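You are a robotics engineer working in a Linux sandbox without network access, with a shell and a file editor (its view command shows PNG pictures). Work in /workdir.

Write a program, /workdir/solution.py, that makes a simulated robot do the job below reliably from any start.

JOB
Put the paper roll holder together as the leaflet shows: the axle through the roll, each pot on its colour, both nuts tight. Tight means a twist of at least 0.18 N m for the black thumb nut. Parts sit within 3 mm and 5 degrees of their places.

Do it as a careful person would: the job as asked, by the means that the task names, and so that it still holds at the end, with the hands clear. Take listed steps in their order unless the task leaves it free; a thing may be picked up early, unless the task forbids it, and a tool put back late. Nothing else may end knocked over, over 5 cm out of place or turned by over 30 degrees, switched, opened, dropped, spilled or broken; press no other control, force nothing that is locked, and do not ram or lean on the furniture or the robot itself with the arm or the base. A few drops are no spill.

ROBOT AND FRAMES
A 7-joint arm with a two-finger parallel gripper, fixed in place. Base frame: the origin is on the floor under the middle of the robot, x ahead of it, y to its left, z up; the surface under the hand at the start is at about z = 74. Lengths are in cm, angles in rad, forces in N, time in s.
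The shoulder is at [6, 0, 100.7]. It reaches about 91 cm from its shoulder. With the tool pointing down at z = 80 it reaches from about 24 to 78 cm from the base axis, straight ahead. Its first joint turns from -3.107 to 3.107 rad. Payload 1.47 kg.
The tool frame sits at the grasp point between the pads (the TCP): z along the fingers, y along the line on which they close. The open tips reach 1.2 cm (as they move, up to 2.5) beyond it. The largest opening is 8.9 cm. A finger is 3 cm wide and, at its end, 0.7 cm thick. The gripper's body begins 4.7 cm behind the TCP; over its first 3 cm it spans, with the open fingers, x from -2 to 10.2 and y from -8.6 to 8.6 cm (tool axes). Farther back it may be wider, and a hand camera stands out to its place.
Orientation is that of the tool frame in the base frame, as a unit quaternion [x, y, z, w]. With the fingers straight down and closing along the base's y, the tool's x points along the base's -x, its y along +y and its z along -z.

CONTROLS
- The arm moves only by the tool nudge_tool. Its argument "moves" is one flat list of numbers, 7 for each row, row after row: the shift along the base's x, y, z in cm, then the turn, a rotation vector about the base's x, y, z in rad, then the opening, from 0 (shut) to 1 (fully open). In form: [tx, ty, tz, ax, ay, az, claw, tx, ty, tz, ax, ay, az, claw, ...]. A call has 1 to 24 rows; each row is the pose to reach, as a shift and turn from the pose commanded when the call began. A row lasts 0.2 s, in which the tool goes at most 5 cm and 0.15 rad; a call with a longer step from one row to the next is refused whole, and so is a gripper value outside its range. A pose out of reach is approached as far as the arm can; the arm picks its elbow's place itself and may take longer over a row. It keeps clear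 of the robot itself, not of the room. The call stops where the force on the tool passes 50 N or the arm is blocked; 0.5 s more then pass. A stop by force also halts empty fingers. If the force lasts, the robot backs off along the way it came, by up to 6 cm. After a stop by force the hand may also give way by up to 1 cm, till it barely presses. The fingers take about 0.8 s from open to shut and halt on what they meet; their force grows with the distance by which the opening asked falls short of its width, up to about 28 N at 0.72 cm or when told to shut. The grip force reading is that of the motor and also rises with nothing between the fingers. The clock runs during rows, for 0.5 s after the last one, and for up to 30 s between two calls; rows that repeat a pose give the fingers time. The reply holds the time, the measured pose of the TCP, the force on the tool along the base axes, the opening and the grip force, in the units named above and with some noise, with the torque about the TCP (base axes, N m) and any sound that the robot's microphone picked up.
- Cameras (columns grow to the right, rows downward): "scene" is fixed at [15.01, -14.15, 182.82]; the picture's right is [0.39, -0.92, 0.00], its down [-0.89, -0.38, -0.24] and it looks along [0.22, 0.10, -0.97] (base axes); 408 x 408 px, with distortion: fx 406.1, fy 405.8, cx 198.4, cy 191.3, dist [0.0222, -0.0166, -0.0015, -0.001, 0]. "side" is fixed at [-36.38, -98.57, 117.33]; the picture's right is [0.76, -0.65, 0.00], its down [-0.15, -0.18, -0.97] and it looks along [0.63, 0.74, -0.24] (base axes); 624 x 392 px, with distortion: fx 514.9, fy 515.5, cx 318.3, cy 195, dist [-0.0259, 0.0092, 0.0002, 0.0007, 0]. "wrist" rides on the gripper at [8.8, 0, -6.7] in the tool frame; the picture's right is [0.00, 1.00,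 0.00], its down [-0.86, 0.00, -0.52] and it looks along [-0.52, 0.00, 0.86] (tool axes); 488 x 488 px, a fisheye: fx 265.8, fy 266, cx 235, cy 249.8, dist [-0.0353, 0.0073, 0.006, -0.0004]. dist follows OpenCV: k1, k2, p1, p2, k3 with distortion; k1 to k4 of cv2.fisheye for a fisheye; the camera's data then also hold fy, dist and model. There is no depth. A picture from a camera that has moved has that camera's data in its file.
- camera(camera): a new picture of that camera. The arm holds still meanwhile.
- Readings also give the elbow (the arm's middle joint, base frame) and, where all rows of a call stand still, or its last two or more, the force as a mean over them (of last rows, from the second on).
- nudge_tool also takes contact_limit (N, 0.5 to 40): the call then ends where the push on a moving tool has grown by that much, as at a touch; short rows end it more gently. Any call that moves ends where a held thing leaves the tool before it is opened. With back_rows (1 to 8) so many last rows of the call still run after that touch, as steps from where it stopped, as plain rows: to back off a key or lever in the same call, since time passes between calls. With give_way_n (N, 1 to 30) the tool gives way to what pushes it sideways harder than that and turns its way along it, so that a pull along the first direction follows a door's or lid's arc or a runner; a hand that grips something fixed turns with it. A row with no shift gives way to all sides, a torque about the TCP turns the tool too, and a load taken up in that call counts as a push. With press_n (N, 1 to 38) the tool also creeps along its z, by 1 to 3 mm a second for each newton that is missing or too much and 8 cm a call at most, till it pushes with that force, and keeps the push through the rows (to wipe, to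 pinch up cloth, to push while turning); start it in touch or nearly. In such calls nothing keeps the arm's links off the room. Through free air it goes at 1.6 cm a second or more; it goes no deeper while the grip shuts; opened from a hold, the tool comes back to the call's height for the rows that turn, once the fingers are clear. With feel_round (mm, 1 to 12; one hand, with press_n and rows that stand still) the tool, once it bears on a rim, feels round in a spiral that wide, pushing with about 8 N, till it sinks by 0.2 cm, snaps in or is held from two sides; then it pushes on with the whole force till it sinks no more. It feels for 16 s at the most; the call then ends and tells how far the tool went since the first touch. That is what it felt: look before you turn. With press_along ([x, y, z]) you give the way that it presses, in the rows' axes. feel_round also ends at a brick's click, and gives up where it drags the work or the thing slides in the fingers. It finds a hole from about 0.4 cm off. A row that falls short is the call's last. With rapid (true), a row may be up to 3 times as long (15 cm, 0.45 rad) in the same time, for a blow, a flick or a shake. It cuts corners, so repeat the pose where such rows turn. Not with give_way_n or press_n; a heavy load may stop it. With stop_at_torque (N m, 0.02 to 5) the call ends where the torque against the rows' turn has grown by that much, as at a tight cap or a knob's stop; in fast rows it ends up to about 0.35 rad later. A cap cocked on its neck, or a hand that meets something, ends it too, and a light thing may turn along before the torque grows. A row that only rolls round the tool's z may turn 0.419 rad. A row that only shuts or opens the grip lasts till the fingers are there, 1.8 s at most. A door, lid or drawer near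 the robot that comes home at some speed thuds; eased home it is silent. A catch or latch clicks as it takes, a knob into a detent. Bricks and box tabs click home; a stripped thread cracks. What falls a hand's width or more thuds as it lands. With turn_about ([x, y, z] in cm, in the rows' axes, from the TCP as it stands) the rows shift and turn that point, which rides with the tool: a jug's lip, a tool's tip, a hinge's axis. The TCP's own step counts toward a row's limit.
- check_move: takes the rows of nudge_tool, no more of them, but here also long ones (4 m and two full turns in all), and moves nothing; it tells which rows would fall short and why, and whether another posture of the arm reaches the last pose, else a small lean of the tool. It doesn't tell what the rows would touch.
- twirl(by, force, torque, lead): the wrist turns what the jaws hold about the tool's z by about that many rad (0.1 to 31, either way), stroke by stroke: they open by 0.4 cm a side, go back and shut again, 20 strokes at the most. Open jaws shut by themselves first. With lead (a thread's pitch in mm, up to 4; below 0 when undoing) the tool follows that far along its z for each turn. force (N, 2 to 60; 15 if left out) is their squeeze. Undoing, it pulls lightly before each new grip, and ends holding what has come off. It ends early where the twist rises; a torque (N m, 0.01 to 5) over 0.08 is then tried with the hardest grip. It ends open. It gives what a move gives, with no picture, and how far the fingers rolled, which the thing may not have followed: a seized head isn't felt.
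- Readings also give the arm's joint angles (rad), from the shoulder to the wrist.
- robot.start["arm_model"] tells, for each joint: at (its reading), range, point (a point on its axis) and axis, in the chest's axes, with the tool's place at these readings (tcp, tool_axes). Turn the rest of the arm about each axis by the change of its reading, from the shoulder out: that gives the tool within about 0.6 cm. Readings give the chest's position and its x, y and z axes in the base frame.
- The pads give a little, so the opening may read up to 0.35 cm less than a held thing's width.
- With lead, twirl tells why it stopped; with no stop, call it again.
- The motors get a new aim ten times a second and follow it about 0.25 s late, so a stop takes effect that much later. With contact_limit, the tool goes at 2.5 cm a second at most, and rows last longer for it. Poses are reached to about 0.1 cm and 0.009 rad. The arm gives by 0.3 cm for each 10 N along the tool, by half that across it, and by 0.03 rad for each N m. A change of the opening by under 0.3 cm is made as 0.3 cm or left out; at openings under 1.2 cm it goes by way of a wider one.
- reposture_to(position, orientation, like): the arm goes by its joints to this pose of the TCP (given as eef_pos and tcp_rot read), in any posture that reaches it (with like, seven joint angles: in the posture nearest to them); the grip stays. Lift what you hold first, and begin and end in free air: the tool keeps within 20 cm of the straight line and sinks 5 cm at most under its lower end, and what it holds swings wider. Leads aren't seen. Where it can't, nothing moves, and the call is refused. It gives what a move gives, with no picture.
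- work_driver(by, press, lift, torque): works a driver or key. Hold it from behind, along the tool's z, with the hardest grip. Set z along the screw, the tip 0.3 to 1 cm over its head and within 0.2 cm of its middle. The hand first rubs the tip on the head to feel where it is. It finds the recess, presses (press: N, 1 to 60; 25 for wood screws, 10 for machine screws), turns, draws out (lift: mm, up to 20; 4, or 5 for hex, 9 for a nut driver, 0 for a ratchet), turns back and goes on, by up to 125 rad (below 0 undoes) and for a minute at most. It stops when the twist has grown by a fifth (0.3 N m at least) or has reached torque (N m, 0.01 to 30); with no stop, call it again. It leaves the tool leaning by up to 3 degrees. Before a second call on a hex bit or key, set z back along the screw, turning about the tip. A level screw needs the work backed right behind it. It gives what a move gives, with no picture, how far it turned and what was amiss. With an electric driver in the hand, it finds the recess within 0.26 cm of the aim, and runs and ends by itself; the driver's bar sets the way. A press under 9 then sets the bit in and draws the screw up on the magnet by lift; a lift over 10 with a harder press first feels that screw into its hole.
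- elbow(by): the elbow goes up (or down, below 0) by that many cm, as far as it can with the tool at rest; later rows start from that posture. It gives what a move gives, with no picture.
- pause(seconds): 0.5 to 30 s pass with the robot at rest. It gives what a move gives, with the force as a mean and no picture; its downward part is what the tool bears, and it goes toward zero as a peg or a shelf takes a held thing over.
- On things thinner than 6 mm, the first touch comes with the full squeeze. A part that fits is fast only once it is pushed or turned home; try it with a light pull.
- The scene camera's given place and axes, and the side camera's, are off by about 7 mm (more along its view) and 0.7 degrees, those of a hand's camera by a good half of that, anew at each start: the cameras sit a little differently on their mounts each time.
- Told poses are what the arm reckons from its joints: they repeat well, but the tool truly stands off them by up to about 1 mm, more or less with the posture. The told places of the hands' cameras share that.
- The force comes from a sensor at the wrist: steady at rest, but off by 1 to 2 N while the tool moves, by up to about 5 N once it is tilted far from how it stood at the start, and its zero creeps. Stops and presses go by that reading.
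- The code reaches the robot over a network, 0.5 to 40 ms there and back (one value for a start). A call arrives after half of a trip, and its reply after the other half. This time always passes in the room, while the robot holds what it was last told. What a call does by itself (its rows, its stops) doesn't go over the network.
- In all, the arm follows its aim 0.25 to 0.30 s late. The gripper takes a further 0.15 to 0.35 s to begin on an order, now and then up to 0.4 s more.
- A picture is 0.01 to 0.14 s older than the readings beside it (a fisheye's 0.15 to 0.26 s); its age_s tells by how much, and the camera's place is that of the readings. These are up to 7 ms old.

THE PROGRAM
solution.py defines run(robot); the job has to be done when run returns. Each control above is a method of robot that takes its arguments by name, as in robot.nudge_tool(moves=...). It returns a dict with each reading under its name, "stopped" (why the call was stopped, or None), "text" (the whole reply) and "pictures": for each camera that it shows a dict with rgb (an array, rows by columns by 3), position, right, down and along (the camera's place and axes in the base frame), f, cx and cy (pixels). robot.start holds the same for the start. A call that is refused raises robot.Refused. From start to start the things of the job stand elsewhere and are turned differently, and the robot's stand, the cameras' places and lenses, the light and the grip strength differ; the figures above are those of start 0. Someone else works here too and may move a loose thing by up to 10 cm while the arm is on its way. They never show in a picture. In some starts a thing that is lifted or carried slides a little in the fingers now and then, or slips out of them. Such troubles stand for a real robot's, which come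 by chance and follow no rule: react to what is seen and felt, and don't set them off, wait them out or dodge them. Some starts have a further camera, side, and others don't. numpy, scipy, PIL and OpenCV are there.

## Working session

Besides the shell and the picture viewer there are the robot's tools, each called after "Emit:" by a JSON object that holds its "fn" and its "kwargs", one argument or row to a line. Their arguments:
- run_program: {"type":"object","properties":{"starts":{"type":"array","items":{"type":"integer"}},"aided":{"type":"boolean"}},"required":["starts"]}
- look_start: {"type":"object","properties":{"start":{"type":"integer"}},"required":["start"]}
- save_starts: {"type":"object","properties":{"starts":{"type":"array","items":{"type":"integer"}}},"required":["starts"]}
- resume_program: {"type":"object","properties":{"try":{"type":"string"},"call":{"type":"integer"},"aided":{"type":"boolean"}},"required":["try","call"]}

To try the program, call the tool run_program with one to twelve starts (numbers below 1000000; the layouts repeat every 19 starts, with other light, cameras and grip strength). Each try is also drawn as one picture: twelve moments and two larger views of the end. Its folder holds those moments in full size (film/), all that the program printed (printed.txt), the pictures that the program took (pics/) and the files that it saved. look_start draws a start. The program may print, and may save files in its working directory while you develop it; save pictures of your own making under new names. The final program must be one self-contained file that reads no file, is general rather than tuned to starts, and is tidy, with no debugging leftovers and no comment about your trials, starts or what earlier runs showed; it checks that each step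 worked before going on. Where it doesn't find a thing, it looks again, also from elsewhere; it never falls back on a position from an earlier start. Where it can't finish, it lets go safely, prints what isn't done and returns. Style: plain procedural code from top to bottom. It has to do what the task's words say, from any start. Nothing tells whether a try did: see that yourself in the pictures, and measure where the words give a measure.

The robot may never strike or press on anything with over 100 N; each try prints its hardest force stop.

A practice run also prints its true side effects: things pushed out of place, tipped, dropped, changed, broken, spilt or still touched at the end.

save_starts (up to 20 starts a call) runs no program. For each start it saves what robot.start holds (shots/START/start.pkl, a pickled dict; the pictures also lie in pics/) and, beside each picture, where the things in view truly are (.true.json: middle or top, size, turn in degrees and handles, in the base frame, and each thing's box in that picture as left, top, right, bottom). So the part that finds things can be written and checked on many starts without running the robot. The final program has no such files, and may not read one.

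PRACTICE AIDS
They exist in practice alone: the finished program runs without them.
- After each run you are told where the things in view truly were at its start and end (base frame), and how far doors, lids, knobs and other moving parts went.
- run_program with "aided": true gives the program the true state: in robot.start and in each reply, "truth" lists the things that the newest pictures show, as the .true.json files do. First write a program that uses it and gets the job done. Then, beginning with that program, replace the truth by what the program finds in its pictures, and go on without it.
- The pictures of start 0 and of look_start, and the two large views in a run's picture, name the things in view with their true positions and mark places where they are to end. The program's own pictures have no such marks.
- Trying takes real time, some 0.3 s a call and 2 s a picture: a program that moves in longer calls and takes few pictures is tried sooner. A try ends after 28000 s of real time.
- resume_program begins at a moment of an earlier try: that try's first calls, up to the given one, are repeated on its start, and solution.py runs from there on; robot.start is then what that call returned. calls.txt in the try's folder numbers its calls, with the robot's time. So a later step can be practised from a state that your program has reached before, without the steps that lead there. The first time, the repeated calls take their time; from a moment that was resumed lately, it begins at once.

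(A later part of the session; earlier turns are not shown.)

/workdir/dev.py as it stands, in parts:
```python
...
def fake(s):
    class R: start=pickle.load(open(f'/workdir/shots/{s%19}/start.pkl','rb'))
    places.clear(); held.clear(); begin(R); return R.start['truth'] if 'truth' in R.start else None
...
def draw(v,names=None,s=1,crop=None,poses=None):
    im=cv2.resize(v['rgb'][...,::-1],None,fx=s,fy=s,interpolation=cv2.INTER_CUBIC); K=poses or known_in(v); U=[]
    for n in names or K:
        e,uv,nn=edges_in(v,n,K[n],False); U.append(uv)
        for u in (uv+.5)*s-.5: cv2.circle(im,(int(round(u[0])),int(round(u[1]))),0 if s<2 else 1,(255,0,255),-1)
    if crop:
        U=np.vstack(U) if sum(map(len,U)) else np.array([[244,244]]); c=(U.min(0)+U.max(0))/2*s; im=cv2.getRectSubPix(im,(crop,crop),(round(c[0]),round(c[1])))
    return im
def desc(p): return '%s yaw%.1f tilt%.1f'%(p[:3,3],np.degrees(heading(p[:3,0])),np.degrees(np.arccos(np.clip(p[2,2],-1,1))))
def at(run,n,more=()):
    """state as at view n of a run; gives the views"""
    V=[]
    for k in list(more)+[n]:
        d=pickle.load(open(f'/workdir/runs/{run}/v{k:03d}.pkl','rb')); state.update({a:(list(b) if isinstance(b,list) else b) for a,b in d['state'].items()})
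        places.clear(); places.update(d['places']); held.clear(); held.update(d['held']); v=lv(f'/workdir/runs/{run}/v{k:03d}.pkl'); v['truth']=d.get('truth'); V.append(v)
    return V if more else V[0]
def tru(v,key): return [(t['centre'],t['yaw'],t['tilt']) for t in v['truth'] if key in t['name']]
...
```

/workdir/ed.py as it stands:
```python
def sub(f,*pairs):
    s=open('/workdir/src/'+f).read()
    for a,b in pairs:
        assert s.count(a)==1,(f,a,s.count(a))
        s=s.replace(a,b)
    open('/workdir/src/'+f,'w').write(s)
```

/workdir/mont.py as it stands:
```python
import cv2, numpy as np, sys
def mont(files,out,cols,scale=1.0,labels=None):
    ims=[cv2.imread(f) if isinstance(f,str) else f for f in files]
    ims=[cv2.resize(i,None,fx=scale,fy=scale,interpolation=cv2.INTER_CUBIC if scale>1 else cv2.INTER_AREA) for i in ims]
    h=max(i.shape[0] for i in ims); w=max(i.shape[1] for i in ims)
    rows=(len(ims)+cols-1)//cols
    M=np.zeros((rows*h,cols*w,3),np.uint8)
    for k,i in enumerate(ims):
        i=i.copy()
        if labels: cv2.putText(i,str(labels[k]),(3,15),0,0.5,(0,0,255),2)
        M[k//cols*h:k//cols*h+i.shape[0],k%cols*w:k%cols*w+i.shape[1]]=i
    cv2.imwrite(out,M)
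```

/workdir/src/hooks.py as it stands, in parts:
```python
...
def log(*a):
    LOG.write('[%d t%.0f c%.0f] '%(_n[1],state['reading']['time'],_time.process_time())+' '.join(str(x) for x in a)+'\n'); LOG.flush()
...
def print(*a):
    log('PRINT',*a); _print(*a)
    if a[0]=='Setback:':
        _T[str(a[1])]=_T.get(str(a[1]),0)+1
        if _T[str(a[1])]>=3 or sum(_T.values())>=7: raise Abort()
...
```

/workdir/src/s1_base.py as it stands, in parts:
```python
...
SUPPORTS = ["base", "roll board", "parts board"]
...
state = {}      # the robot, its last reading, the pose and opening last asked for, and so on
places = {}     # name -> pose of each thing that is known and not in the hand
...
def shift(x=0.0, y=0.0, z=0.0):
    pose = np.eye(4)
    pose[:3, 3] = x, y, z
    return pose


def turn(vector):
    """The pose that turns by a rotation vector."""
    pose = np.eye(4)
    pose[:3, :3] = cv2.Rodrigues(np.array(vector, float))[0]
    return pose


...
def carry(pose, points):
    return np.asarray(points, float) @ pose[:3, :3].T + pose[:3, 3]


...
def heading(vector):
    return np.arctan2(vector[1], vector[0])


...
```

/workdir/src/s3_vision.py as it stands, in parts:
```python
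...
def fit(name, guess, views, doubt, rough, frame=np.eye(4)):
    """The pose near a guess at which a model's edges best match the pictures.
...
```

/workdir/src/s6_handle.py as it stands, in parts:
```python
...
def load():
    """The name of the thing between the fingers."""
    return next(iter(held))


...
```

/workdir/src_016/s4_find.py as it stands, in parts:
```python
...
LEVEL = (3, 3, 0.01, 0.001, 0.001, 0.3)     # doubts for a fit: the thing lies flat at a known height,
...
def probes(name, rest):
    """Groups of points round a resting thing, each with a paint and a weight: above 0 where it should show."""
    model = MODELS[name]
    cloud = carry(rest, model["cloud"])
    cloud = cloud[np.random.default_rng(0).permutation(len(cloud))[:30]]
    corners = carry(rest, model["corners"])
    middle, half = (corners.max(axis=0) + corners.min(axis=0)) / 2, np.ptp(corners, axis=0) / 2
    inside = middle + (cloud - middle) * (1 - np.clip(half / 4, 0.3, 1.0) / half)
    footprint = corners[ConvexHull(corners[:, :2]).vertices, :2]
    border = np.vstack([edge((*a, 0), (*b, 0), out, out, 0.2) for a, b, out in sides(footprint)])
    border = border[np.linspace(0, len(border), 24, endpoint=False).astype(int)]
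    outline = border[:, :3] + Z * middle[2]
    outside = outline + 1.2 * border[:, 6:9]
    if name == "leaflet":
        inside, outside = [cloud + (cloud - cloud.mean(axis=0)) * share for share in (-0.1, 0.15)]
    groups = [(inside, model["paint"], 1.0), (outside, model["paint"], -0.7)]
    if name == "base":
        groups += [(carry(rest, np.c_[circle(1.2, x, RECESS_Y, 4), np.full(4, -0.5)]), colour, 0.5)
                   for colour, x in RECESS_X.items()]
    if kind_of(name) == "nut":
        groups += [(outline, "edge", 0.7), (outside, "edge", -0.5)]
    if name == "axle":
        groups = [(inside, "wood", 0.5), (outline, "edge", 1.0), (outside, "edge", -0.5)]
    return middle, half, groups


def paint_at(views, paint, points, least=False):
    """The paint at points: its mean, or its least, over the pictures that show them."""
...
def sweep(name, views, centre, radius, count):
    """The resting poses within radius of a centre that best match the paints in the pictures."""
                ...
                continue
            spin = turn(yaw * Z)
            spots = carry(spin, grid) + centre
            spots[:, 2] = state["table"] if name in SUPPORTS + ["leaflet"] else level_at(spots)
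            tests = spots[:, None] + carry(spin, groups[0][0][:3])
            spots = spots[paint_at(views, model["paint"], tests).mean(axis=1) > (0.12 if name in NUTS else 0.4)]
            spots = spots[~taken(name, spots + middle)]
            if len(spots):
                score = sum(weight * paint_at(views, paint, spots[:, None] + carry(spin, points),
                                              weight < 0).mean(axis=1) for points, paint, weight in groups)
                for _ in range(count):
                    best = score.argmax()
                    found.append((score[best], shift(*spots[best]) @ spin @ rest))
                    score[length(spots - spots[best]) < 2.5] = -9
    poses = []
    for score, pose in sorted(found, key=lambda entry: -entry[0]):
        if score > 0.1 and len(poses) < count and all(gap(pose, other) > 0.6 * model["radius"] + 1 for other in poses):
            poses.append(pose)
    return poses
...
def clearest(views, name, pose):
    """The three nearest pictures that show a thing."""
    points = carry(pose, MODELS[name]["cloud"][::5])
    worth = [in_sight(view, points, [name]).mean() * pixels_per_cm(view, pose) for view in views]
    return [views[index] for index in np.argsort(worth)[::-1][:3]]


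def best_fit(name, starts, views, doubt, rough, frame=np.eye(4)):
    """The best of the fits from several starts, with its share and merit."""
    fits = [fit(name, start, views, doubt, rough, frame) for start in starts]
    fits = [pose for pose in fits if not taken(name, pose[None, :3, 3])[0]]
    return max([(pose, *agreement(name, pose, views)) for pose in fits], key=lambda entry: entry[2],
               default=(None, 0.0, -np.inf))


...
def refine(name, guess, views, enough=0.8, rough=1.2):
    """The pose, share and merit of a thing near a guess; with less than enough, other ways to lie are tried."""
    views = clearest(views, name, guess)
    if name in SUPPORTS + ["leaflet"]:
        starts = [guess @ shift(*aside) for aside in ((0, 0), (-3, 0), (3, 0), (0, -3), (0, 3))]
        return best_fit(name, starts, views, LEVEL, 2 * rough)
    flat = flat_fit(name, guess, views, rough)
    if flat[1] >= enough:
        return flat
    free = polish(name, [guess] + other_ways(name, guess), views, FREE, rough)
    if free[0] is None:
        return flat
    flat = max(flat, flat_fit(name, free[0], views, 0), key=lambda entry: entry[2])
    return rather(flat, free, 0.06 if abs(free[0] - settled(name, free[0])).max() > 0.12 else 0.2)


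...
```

View /workdir/v/a.png

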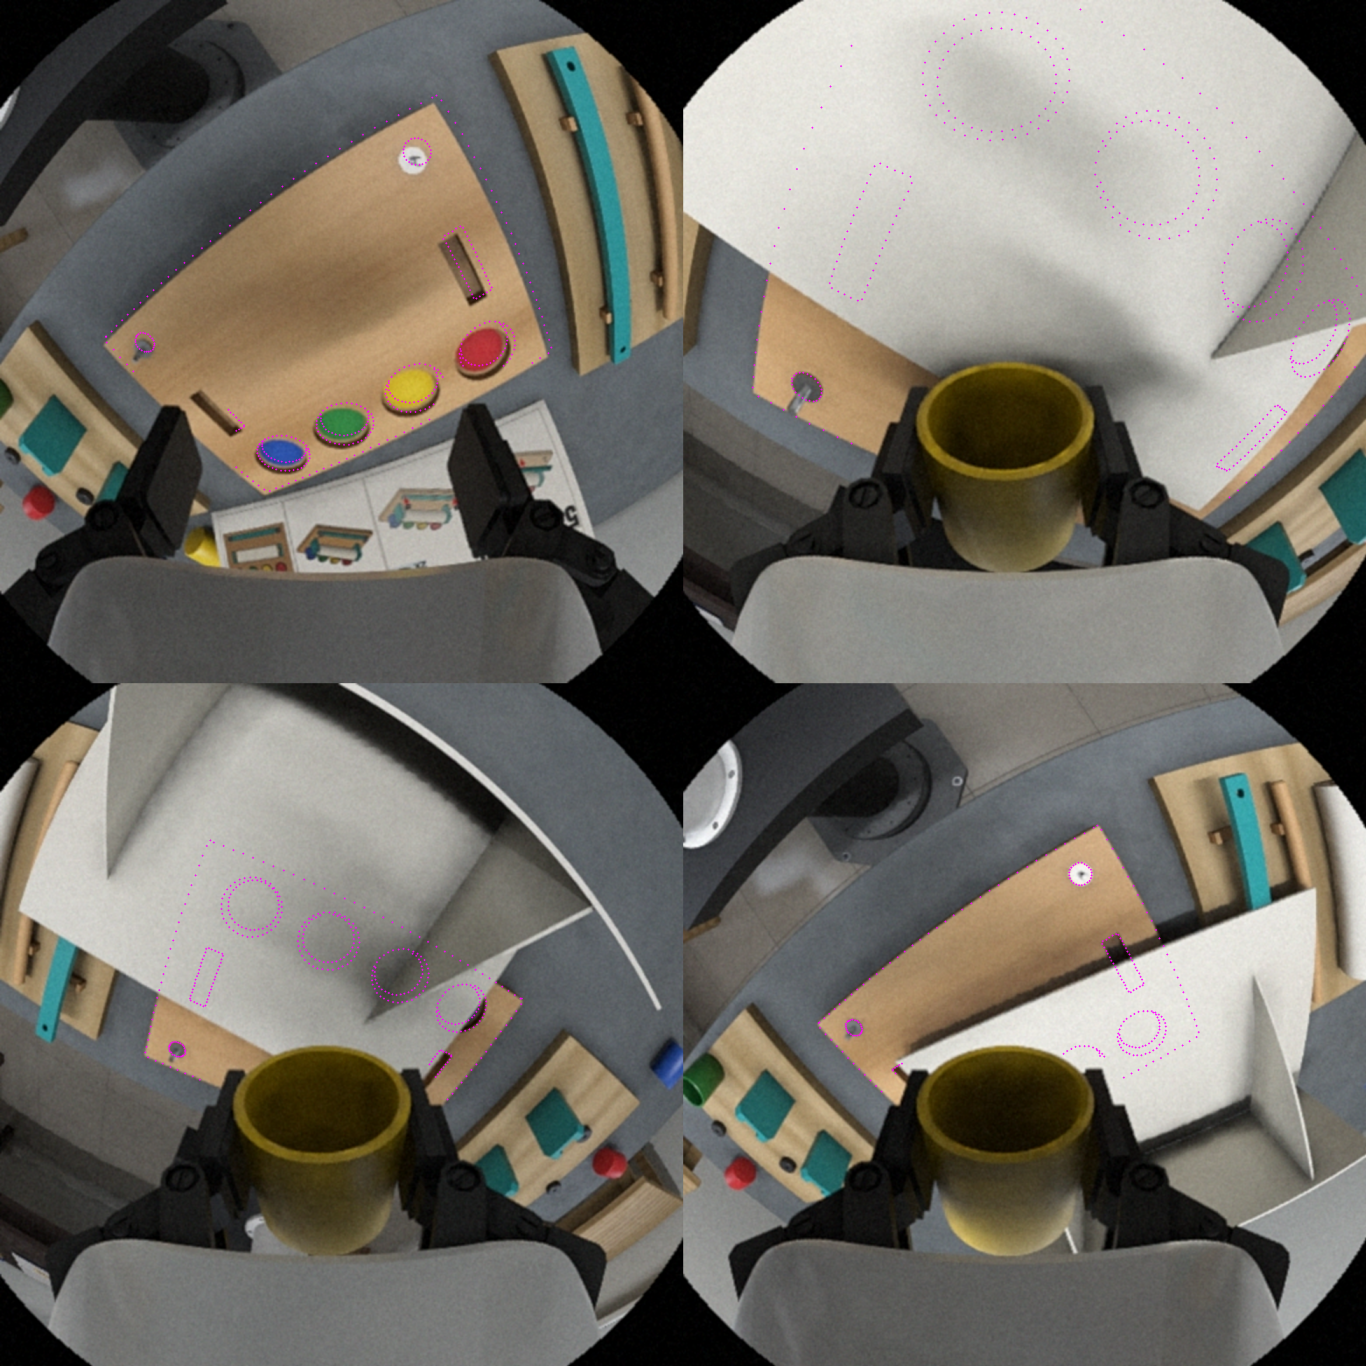

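```bash
cd /workdir; sed -n '/STEP yellow pot/,/view v020/p' runs/017_start7/log.txt | cut -c1-200; cat > t21.py <<'E'
from dev import *
fake(7)
ims=[]
for n in (14,15,16,17,18,19):
    v=at('017_start7',n); ims.append(draw(v,['leaflet','base'],s=1)); print(tru(v,'leaflet'))
cv2.imwrite('v/a.png',np.vstack([np.hstack(ims[:3]),np.hstack(ims[3:])]))
E
OMP_NUM_THREADS=1 python3 t21.py
```

```text
[55 t101 c173] ==== STEP yellow pot
   . 56 reposture_to  t132 [ 53.72 -26.85  93.27] F[0.1 0.  0.3] M[0.01 0.01 0.  ] w8.88 j1.59 
   . 57 reposture_to  t133 [ 65.54 -18.89  87.26] F[ 0.1 -0.1  0. ] M[-0.02  0.01  0.01] w8.88 j1.78 
   . 58 nudge_tool  t134 [ 65.57 -18.83  86.83] F[0.3 0.  0.3] M[0.   0.04 0.01] w8.88 j1.78 
   . 60 view v014
   . 61 nudge_tool  t136 [ 65.56 -18.86  87.3 ] F[ 0.1  0.  -0.1] M[0.   0.02 0.  ] w8.88 j1.78 
   . 62 reposture_to  t139 [ 60.99 -16.74  87.94] F[ 0.3 -0.2  0. ] M[ 0.04  0.03 -0.01] w8.88 j-0.46 
   . 63 reposture_to  t143 [ 54.66 -13.02  87.68] F[0.3 0.1 0. ] M[-0.01  0.01 -0.02] w8.88 j-2.71 
   . 64 nudge_tool  t144 [ 62.45 -15.1   85.91] F[ 0.3  0.  -0.1] M[ 0.01  0.01 -0.01] w8.88 j-2.73 
   . 66 view v015
   . 67 nudge_tool  t148 [ 62.33 -15.09  87.65] F[0.1 0.1 0. ] M[ 0.    0.   -0.02] w8.88 j-2.74 
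   . 68 reposture_to  t152 [ 61.33 -16.34  87.58] F[0.5 0.1 0. ] M[ 0.01  0.05 -0.01] w8.88 j-0.05 
   . 69 reposture_to  t156 [ 60.37 -17.69  87.62] F[ 0.5 -0.2  0.2] M[0.04 0.06 0.  ] w8.88 j2.64 
   . 70 nudge_tool  t157 [ 60.47 -17.75  84.73] F[ 0.5 -0.2  0.1] M[ 0.03  0.06 -0.01] w8.88 j2.62 
   . 72 view v016
   . 73 nudge_tool  t159 [ 60.44 -17.74  87.65] F[0.3 0.1 0.3] M[-0.01  0.04 -0.02] w8.88 j2.64 
   . 74 reposture_to  t161 [ 66.26 -17.41  87.71] F[0.2 0.2 0. ] M[-0.03  0.02 -0.01] w8.88 j1.72 
   . 75 reposture_to  t163 [ 69.49 -17.66  87.25] F[ 0.3 -0.2  0.1] M[ 0.04  0.03 -0.01] w8.88 j0.78 
   . 76 nudge_tool  t164 [ 69.44 -17.72  85.24] F[0.4 0.1 0. ] M[-0.01  0.06  0.  ] w8.88 j0.78 
   . 78 view v017
[78 t165 c178] measure yellow pot True 0.93 [ 66.38 -17.44  76.66] yaw-173.9 tilt90.7 ERR[ 0.08 -0.04  0.16] y-84.0 t91
[78 t165 c178] rearrange yellow pot
[78 t165 c178] pick yellow pot 5.0 [-0.8 -0.   0.3] [ 67.17 -17.35  76.95] hd6 lean1
   . 79 nudge_tool  t167 [ 69.45 -17.72  85.28] F[0.4 0.1 0. ] M[-0.01  0.05  0.  ] w6.00 j0.78 
   . 80 nudge_tool  t169 [ 69.48 -17.67  88.  ] F[0.3 0.2 0. ] M[-0.02  0.03  0.  ] w6.00 j0.78 
   . 81 reposture_to  t171 [ 67.23 -17.29  88.14] F[ 1.  -0.6 -0.8] M[ 0.01  0.09 -0.03] w5.96 j-0.37 
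   . 82 nudge_tool  t172 [ 67.22 -17.38  82.94] F[ 1.1 -1.  -1.2] M[-0.03  0.08 -0.04] w5.96 j-0.37 
   . 84 view v018
   . 85 nudge_tool  t174 [ 67.2  -17.29  80.97] F[ 0.4  0.2 -0.5] M[-0.02  0.06  0.  ] w6.00 j-0.37 
   . 86 nudge_tool {'contact_limit': 6} t177 [ 67.2  -17.34  77.02] F[0.4 0.1 0.2] M[-0.01  0.06  0.01] w6.00 j-0.37 
   . 87 nudge_tool  t179 [ 67.21 -17.35  76.99] F[0.3 0.1 0.2] M[0.   0.05 0.  ] w5.00 j-0.37 
   . 88 nudge_tool  t180 [ 67.15 -17.33  78.97] F[ 0.3  0.  -0.7] M[0.   0.05 0.  ] w5.00 j-0.37 
   . 89 nudge_tool  t181 [ 67.19 -17.33  80.94] F[ 0.2  0.1 -0.7] M[-0.02  0.02  0.01] w5.00 j-0.37 
   . 91 view v019
[91 t182 c179]  regauge yellow pot [-0.91  0.1   0.37] ERR[ 0.09 -0.02  0.16] y-83.0 t91
   . 92 nudge_tool  t185 [ 59.53 -15.21  83.98] F[ 1.3  0.5 -0.5] M[-0.05  0.12 -0.05] w5.00 j-0.38 
   . 93 reposture_to  t186 [54.97  4.26 84.43] F[ 0.3  0.3 -0.6] M[-0.04  0.05  0.  ] w5.00 j-0.25 
   . 94 reposture_to  t188 [44.   18.19 83.96] F[ 0.4 -0.1 -0.4] M[0.01 0.05 0.  ] w5.00 j-0.13 
   . 95 nudge_tool  t190 [43.94 18.23 82.31] F[0.3 0.2 0.5] M[-0.07  0.    0.  ] w5.00 j-0.12 
   . 97 view v020
[([72.0, 8.1, 87.3], -94.0, 0)]
[([72.0, 8.1, 87.3], -94.0, 0)]
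[([72.0, 8.1, 87.3], -94.0, 0)]
[([72.0, 8.1, 87.3], -94.0, 0)]
[([69.8, 9.9, 87.6], -98.0, 2)]
[([70.3, 9.8, 87.3], -98.0, 0)]
```

View /workdir/v/a.png

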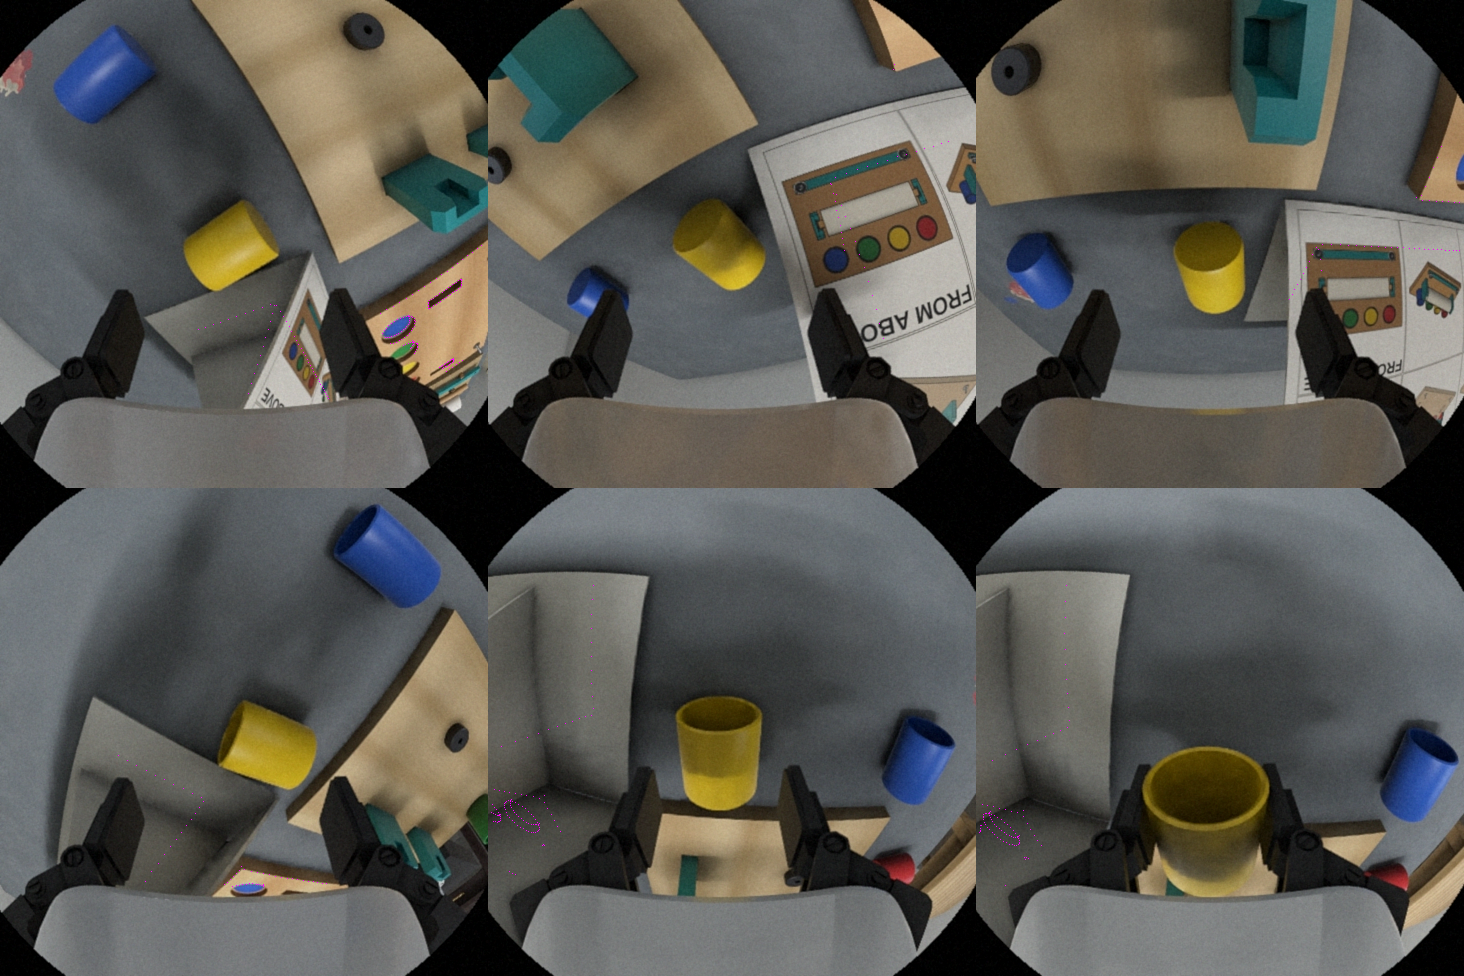

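View /workdir/runs/017_start7/film.png

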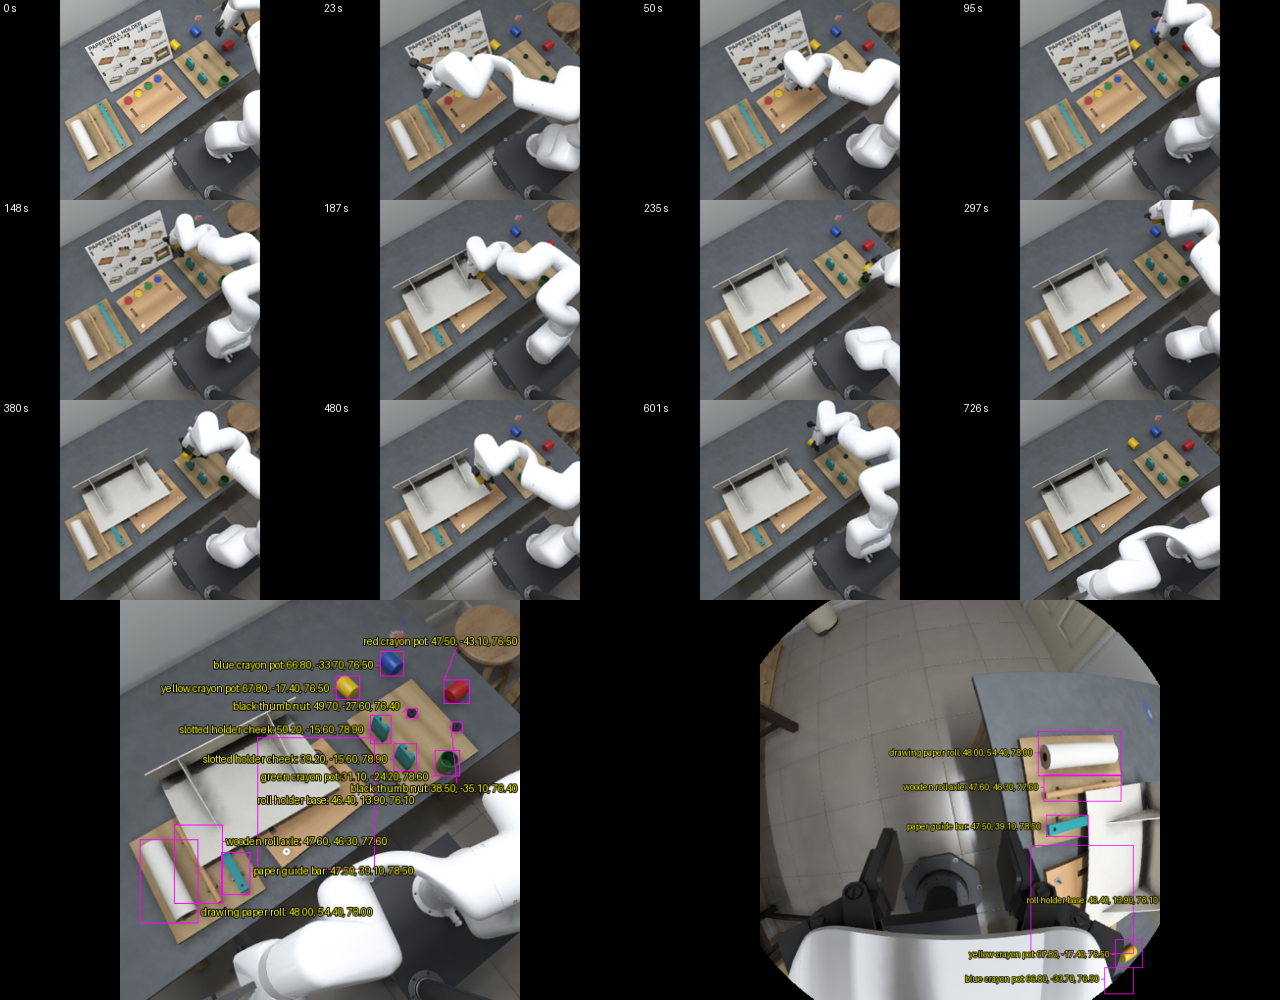

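```bash
cd /workdir; cat > t22.py <<'E'
from dev import *
import re
for d in sorted(glob.glob('runs/01[3-7]_start*')):
    L=[l for l in open(d+'/log.txt') if 'survey leaflet' in l]
    T=None
    for n in range(8):
        try: r=pickle.load(open(f'{d}/v{n:03d}.pkl','rb'))
        except: break
        for t in r.get('truth') or []:
            if 'leaflet' in t['name'] and T is None: T=t
    print(d,L[0].split('leaflet')[1].strip() if L else None,T and (T['centre'],T['yaw'],T['size']))
E
OMP_NUM_THREADS=1 python3 t22.py; cat > t21.py <<'E'
from dev import *
fake(7)
ims=[]
at('017_start7',14); P=dict(places); M=state['mount']
for n in (0,1,2,3,4,5,6,7,8):
    v=at('017_start7',n); places.update(P); state['mount']=M; ims.append(draw(v,['leaflet'],s=1))
cv2.imwrite('v/a.png',np.vstack([np.hstack(ims[:3]),np.hstack(ims[3:6]),np.hstack(ims[6:])]))
E
OMP_NUM_THREADS=1 python3 t21.py
```

```text
runs/013_start21 None ([55.2, 65.1, 87.3], -46.0, [42.0, 19.3, 26.5])
runs/013_start22 None ([70.2, 10.1, 87.3], -93.0, [42.0, 19.3, 26.5])
runs/013_start23 None None
runs/013_start24 None ([74.4, 6.1, 87.3], -90.0, [42.0, 19.3, 26.5])
runs/013_start25 None ([75.0, -1.2, 87.3], -88.0, [42.0, 19.3, 26.5])
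runs/013_start26 None None
runs/013_start27 None ([74.9, 12.9, 87.3], -93.0, [42.0, 19.3, 26.5])
runs/013_start30 None ([51.9, 61.3, 87.3], -43.0, [42.0, 19.3, 26.5])
runs/013_start31 None ([50.0, 70.5, 87.3], -44.0, [42.0, 19.3, 26.5])
runs/013_start33 None ([75.0, 1.9, 87.3], -90.0, [42.0, 19.3, 26.5])
runs/013_start36 None ([54.8, 65.4, 87.3], -45.0, [42.0, 19.3, 26.5])
runs/013_start37 None ([52.8, 60.3, 87.3], -45.0, [42.0, 19.3, 26.5])
runs/015_start22 [70.21  9.96 74.28] yaw-2.8 tilt0.0 ([70.2, 10.1, 87.3], -93.0, [42.0, 19.3, 26.5])
runs/015_start28 [69.64 12.64 73.63] yaw3.0 tilt0.0 ([69.7, 12.0, 87.3], -87.0, [42.0, 19.3, 26.5])
runs/015_start29 [47.6  65.49 74.04] yaw45.1 tilt0.0 ([47.7, 65.4, 87.3], -45.0, [42.0, 19.3, 26.5])
runs/016_start38 [70.06 13.45 74.62] yaw1.8 tilt0.0 ([70.0, 13.5, 87.3], -88.0, [42.0, 19.3, 26.5])
runs/016_start39 [74.27 -0.24 74.36] yaw0.1 tilt0.0 ([74.2, 0.7, 87.3], -90.0, [42.0, 19.3, 26.5])
runs/016_start40 [55.4  65.41 73.96] yaw44.2 tilt0.0 ([55.2, 65.1, 87.3], -46.0, [42.0, 19.3, 26.5])
runs/016_start41 [70.2   8.7  74.21] yaw-2.7 tilt0.0 ([70.2, 10.1, 87.3], -93.0, [42.0, 19.3, 26.5])
runs/016_start43 [74.52  6.2  74.18] yaw0.0 tilt0.0 ([74.4, 6.1, 87.3], -90.0, [42.0, 19.3, 26.5])
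runs/016_start46 [74.93 12.86 74.6 ] yaw-2.8 tilt0.0 ([74.9, 12.9, 87.3], -93.0, [42.0, 19.3, 26.5])
runs/016_start47 [69.7  12.04 74.08] yaw2.9 tilt0.0 ([69.7, 12.0, 87.3], -87.0, [42.0, 19.3, 26.5])
runs/016_start50 [49.9  70.62 74.74] yaw46.6 tilt0.0 ([50.0, 70.5, 87.3], -44.0, [42.0, 19.3, 26.5])
runs/017_start10 [47.91 65.47 75.  ] yaw45.0 tilt0.0 ([47.7, 65.4, 87.3], -45.0, [42.0, 19.3, 26.5])
runs/017_start14 [75.15  1.18 73.91] yaw0.2 tilt0.0 ([75.0, 1.9, 87.3], -90.0, [42.0, 19.3, 26.5])
runs/017_start17 [54.6  65.88 73.94] yaw45.3 tilt0.0 ([54.8, 65.4, 87.3], -45.0, [42.0, 19.3, 26.5])
runs/017_start18 [52.34 60.8  73.63] yaw45.0 tilt0.0 ([52.8, 60.3, 87.3], -45.0, [42.0, 19.3, 26.5])
runs/017_start2 [55.23 65.54 73.99] yaw42.1 tilt0.0 ([55.2, 65.1, 87.3], -46.0, [42.0, 19.3, 26.5])
runs/017_start6 [74.96 -1.26 73.83] yaw1.7 tilt0.0 ([75.0, -1.2, 87.3], -88.0, [42.0, 19.3, 26.5])
runs/017_start66 [69.73 11.95 73.52] yaw2.9 tilt0.0 ([69.7, 12.0, 87.3], -87.0, [42.0, 19.3, 26.5])
runs/017_start7 [77.71 12.75 73.69] yaw-3.4 tilt0.0 ([72.0, 8.1, 87.3], -94.0, [42.0, 19.3, 26.5])
```

View /workdir/v/a.png

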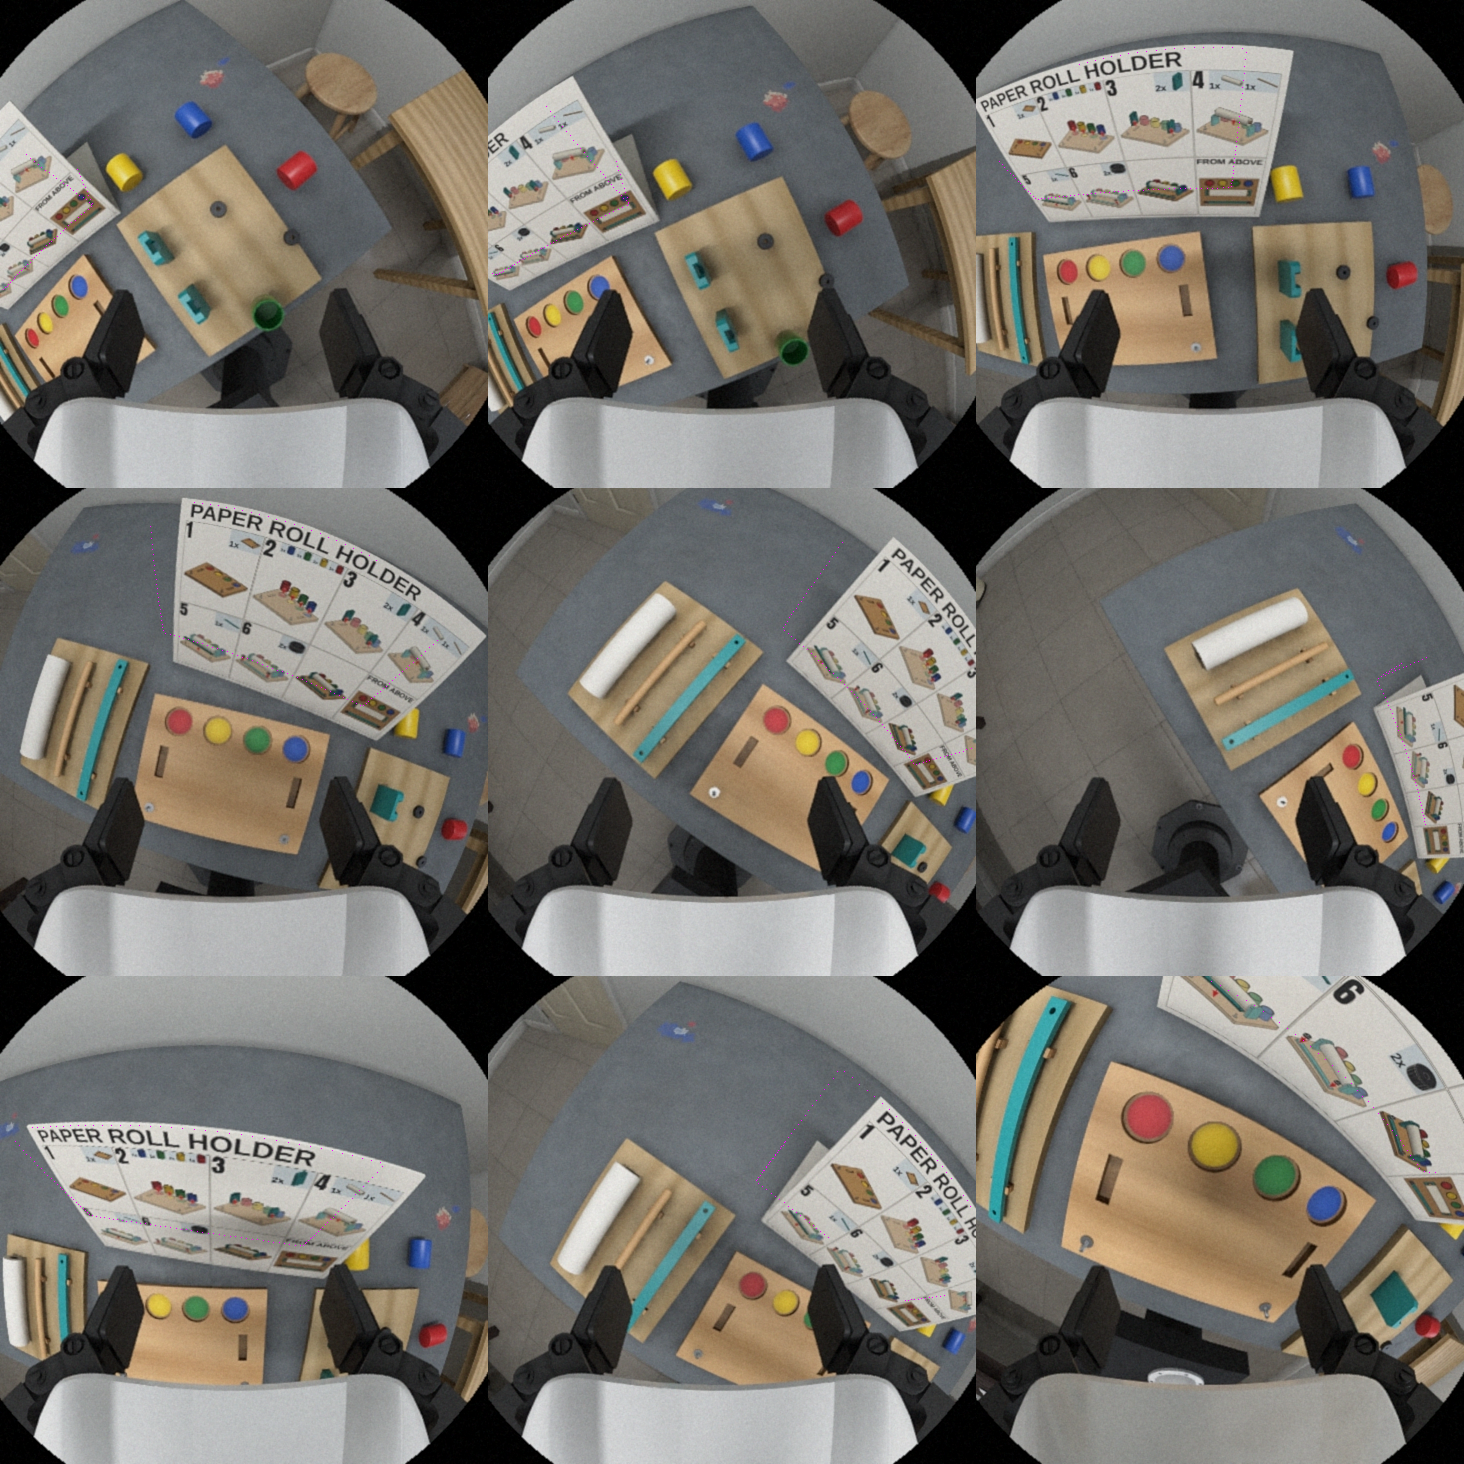

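```bash
cd /workdir; cat > t21.py <<'E'
from dev import *
fake(7)
ims=[]
V=at('017_start7',6,range(6))
print(list(places),state['table'],state['mount'][:3,3])
for v in V[1:7]: ims.append((v['paints']['white']*v['free']*255).astype(np.uint8))
cv2.imwrite('v/a.png',np.vstack([np.hstack(ims[:3]),np.hstack(ims[3:6])]))
places.pop('leaflet',None)
S=sweep('leaflet',V[:6],places['base'][:3,3],45,3)
for s in S:
    r=refine('leaflet',s,V[:6],0); print(desc(s),desc(r[0]),r[1:])
T=shift(72,8.1,state['table'])@turn(np.radians(-4)*Z)
r=refine('leaflet',T,V[:6],0); print(desc(r[0]),r[1:])
E
OMP_NUM_THREADS=1 python3 t21.py
```

```text
['base'] 73.69002011837834 [-0.02  0.41 -0.14]
[76.57  7.27 73.69] yaw-10.8 tilt0.0 [75.79  8.18 73.69] yaw-10.4 tilt0.0 (np.float64(0.3255826813800697), np.float64(-39.56470732113783))
[71.94  8.59 73.69] yaw-3.3 tilt0.0 (np.float64(0.5470817232303247), np.float64(33.104867621540706))
```

View /workdir/v/a.png

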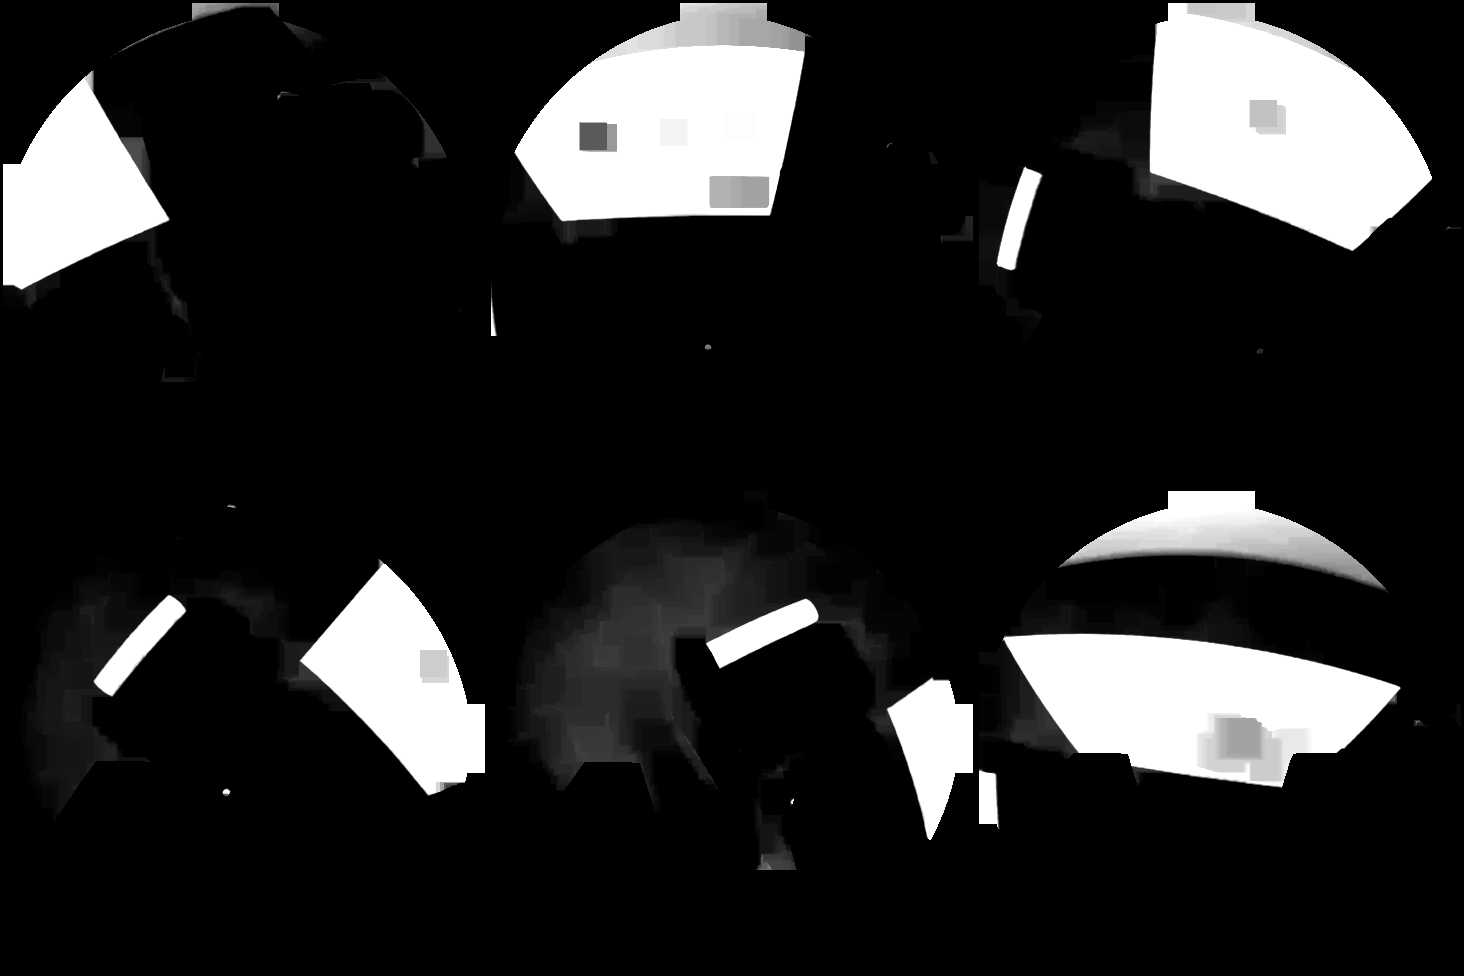

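```bash
cd /workdir; python3 - <<'E'
from ed import sub
sub('s4_find.py',('''                score = sum(weight * paint_at(views, paint, spots[:, None] + carry(spin, points),
                                              weight < 0).mean(axis=1) for points, paint, weight in groups)''',
'''                score = sum(weight * paint_at(views, paint, spots[:, None] + carry(spin, points),
                                              weight < 0 and name != "leaflet").mean(axis=1)
                            for points, paint, weight in groups)'''),
('''    views = clearest(views, name, guess)
    if name in SUPPORTS + ["leaflet"]:
        starts = [guess @ shift(*aside) for aside in ((0, 0), (-3, 0), (3, 0), (0, -3), (0, 3))]
        return best_fit(name, starts, views, LEVEL, 2 * rough)
''','''    if name == "leaflet":
        return best_fit(name, [fit(name, guess, views, (9, 9, 0.01, 0.001, 0.001, 0.5), 6)], views, LEVEL, 1.5)
    views = clearest(views, name, guess)
    if name in SUPPORTS:
        starts = [guess @ shift(*aside) for aside in ((0, 0), (-3, 0), (3, 0), (0, -3), (0, 3))]
        return best_fit(name, starts, views, LEVEL, 2 * rough)
'''))
E
cat > t22.py <<'E'
from dev import *
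import re
for d in sorted(glob.glob('runs/01[5-7]_start*')):
    run=d.split('/')[1]; fake(int(run.split('start')[1]))
    T=None
    for n in range(8):
        r=pickle.load(open(f'{d}/v{n:03d}.pkl','rb'))
        for t in r.get('truth') or []:
            if 'leaflet' in t['name'] and T is None: T=t
    k=0
    while not pickle.load(open(f'{d}/v{k:03d}.pkl','rb'))['mount'][:3,3].any(): k+=1
    V=at(run,k,range(k))[:-1]; places.pop('leaflet',None)
    t0=time.time()
    S=sweep('leaflet',V,places['base'][:3,3],45,3); t1=time.time()
    out=[]
    for s in S:
        r=refine('leaflet',s,V,0); out.append('%s -> %s %.1f sh%.2f'%(s[:2,3]-T['centre'][:2],r[0][:2,3]-T['centre'][:2],np.degrees(heading(r[0][:3,0]))-90-T['yaw'],r[1]))
    print(run,k,'%.1f'%(t1-t0),*out)
E
OMP_NUM_THREADS=1 python3 t22.py
```

```text
015_start22 6 1.0 [ 0.97 -0.71] -> [ 0.05 -0.08] 0.3 sh0.59
015_start28 6 0.8 [0.62 0.42] -> [ 0.02 -0.11] -0.0 sh0.55
015_start29 6 0.7 [-0.62  0.2 ] -> [-0.06  0.08] 0.1 sh0.78
016_start38 18 2.2 [ 0.46 -0.4 ] -> [ 0.05 -0.01] -0.2 sh0.59
016_start39 6 0.4 [0.85 0.95] -> [0.1  0.13] 0.1 sh0.65
016_start40 6 0.3 [ 1.64 -0.37] -> [0.26 0.27] 0.2 sh0.79
016_start41 6 0.5 [ 0.99 -0.54] -> [0.11 0.06] 0.3 sh0.56
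016_start43 6 0.4 [ 1.92 -1.06] -> [ 0.16 -0.07] 0.1 sh0.60
016_start46 6 0.4 [ 1.85 -0.13] -> [ 0.09 -0.14] 0.2 sh0.62
016_start47 6 0.5 [0.58 0.52] -> [ 0.07 -0.01] -0.1 sh0.62
016_start50 6 0.4 [ 1.72 -0.  ] -> [-0.07  0.16] 0.5 sh0.83
017_start10 6 0.4 [-0.46  0.22] -> [0.23 0.1 ] -0.1 sh0.78
017_start14 6 0.3 [2.02 1.24] -> [0.19 0.08] 0.2 sh0.67
017_start17 6 0.3 [0.12 0.07] -> [-0.17  0.48] 0.3 sh0.80
017_start18 6 0.3 [0.29 1.1 ] -> [-0.08  0.18] 0.0 sh0.72
017_start2 6 0.4 [-0.04  1.17] -> [-0.19  0.5 ] 0.6 sh0.79
017_start6 6 0.4 [1.32 0.39] -> [ 0.04 -0.05] -0.3 sh0.68
017_start66 6 0.5 [0.71 0.46] -> [ 0.11 -0.27] -0.1 sh0.56
017_start7 6 0.4 [ 1.11 -0.01] -> [0.01 0.37] 0.7 sh0.63
```

```bash
cd /workdir; grep 'view v' runs/017_start2/log.txt | awk '$2>=229 && $2<=260' | tr '\n' ' '; cat > t21.py <<'E'
from dev import *
import re
fake(2)
ims=[]
vs=[int(l.split('view v')[1]) for l in open('runs/017_start2/log.txt') if 'view v' in l and 233<=int(l.split()[1])<=250]
for n in vs:
    v=at('017_start2',n); ims.append(draw(v,['second cheek'],s=3,crop=480)); print(tru(v,'cheek'),v['tool'][:3,3])
cv2.imwrite('v/a.png',np.hstack(ims))
E
OMP_NUM_THREADS=1 python3 t21.py; cat t20.py
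```

```text
   . 235 view v045    . 241 view v046    . 249 view v047    . 257 view v048 [([47.5, 22.4, 82.9], -46.0, 0), ([55.3, 30.2, 78.9], -46.0, 0)] [47.53 22.46 84.02]
[([25.0, 35.8, 82.3], 53.0, 0), ([55.3, 30.2, 78.9], -46.0, 0)] [24.99 35.85 84.11]
[([25.1, 35.9, 82.6], 53.0, 0), ([55.3, 30.2, 78.9], -46.0, 0)] [25.05 35.95 84.34]
from dev import *
d=pickle.load(open(sys.argv[1],'rb')); places.update(d['places']); state.update(d['state']); 
state['reading']={'opening':6.0}
n=sys.argv[2]; print(desc(places[n]))
G=goals_on('base',goals_for(n))
print('take alone',sum(best_hold(n,[(places[n],5*Z)],g,w)[1] is not None for g,w,c in grips(n)),len(grips(n)))
for anchor,ends in parking(n):
    print(anchor,ends[0][0][:3,3],len(ends))
    for _ in range(16):
        t0=time.time(); way=plan(n,places[n],goals_on(anchor,ends),grips(n))
        if way is None: print(' none'); break
        p=places[anchor]@ends[way[3]][0]; print(' ',desc(p),plan(n,p,G,grips(n)) is not None,'%.1f'%(time.time()-t0)); del ends[way[3]]
```

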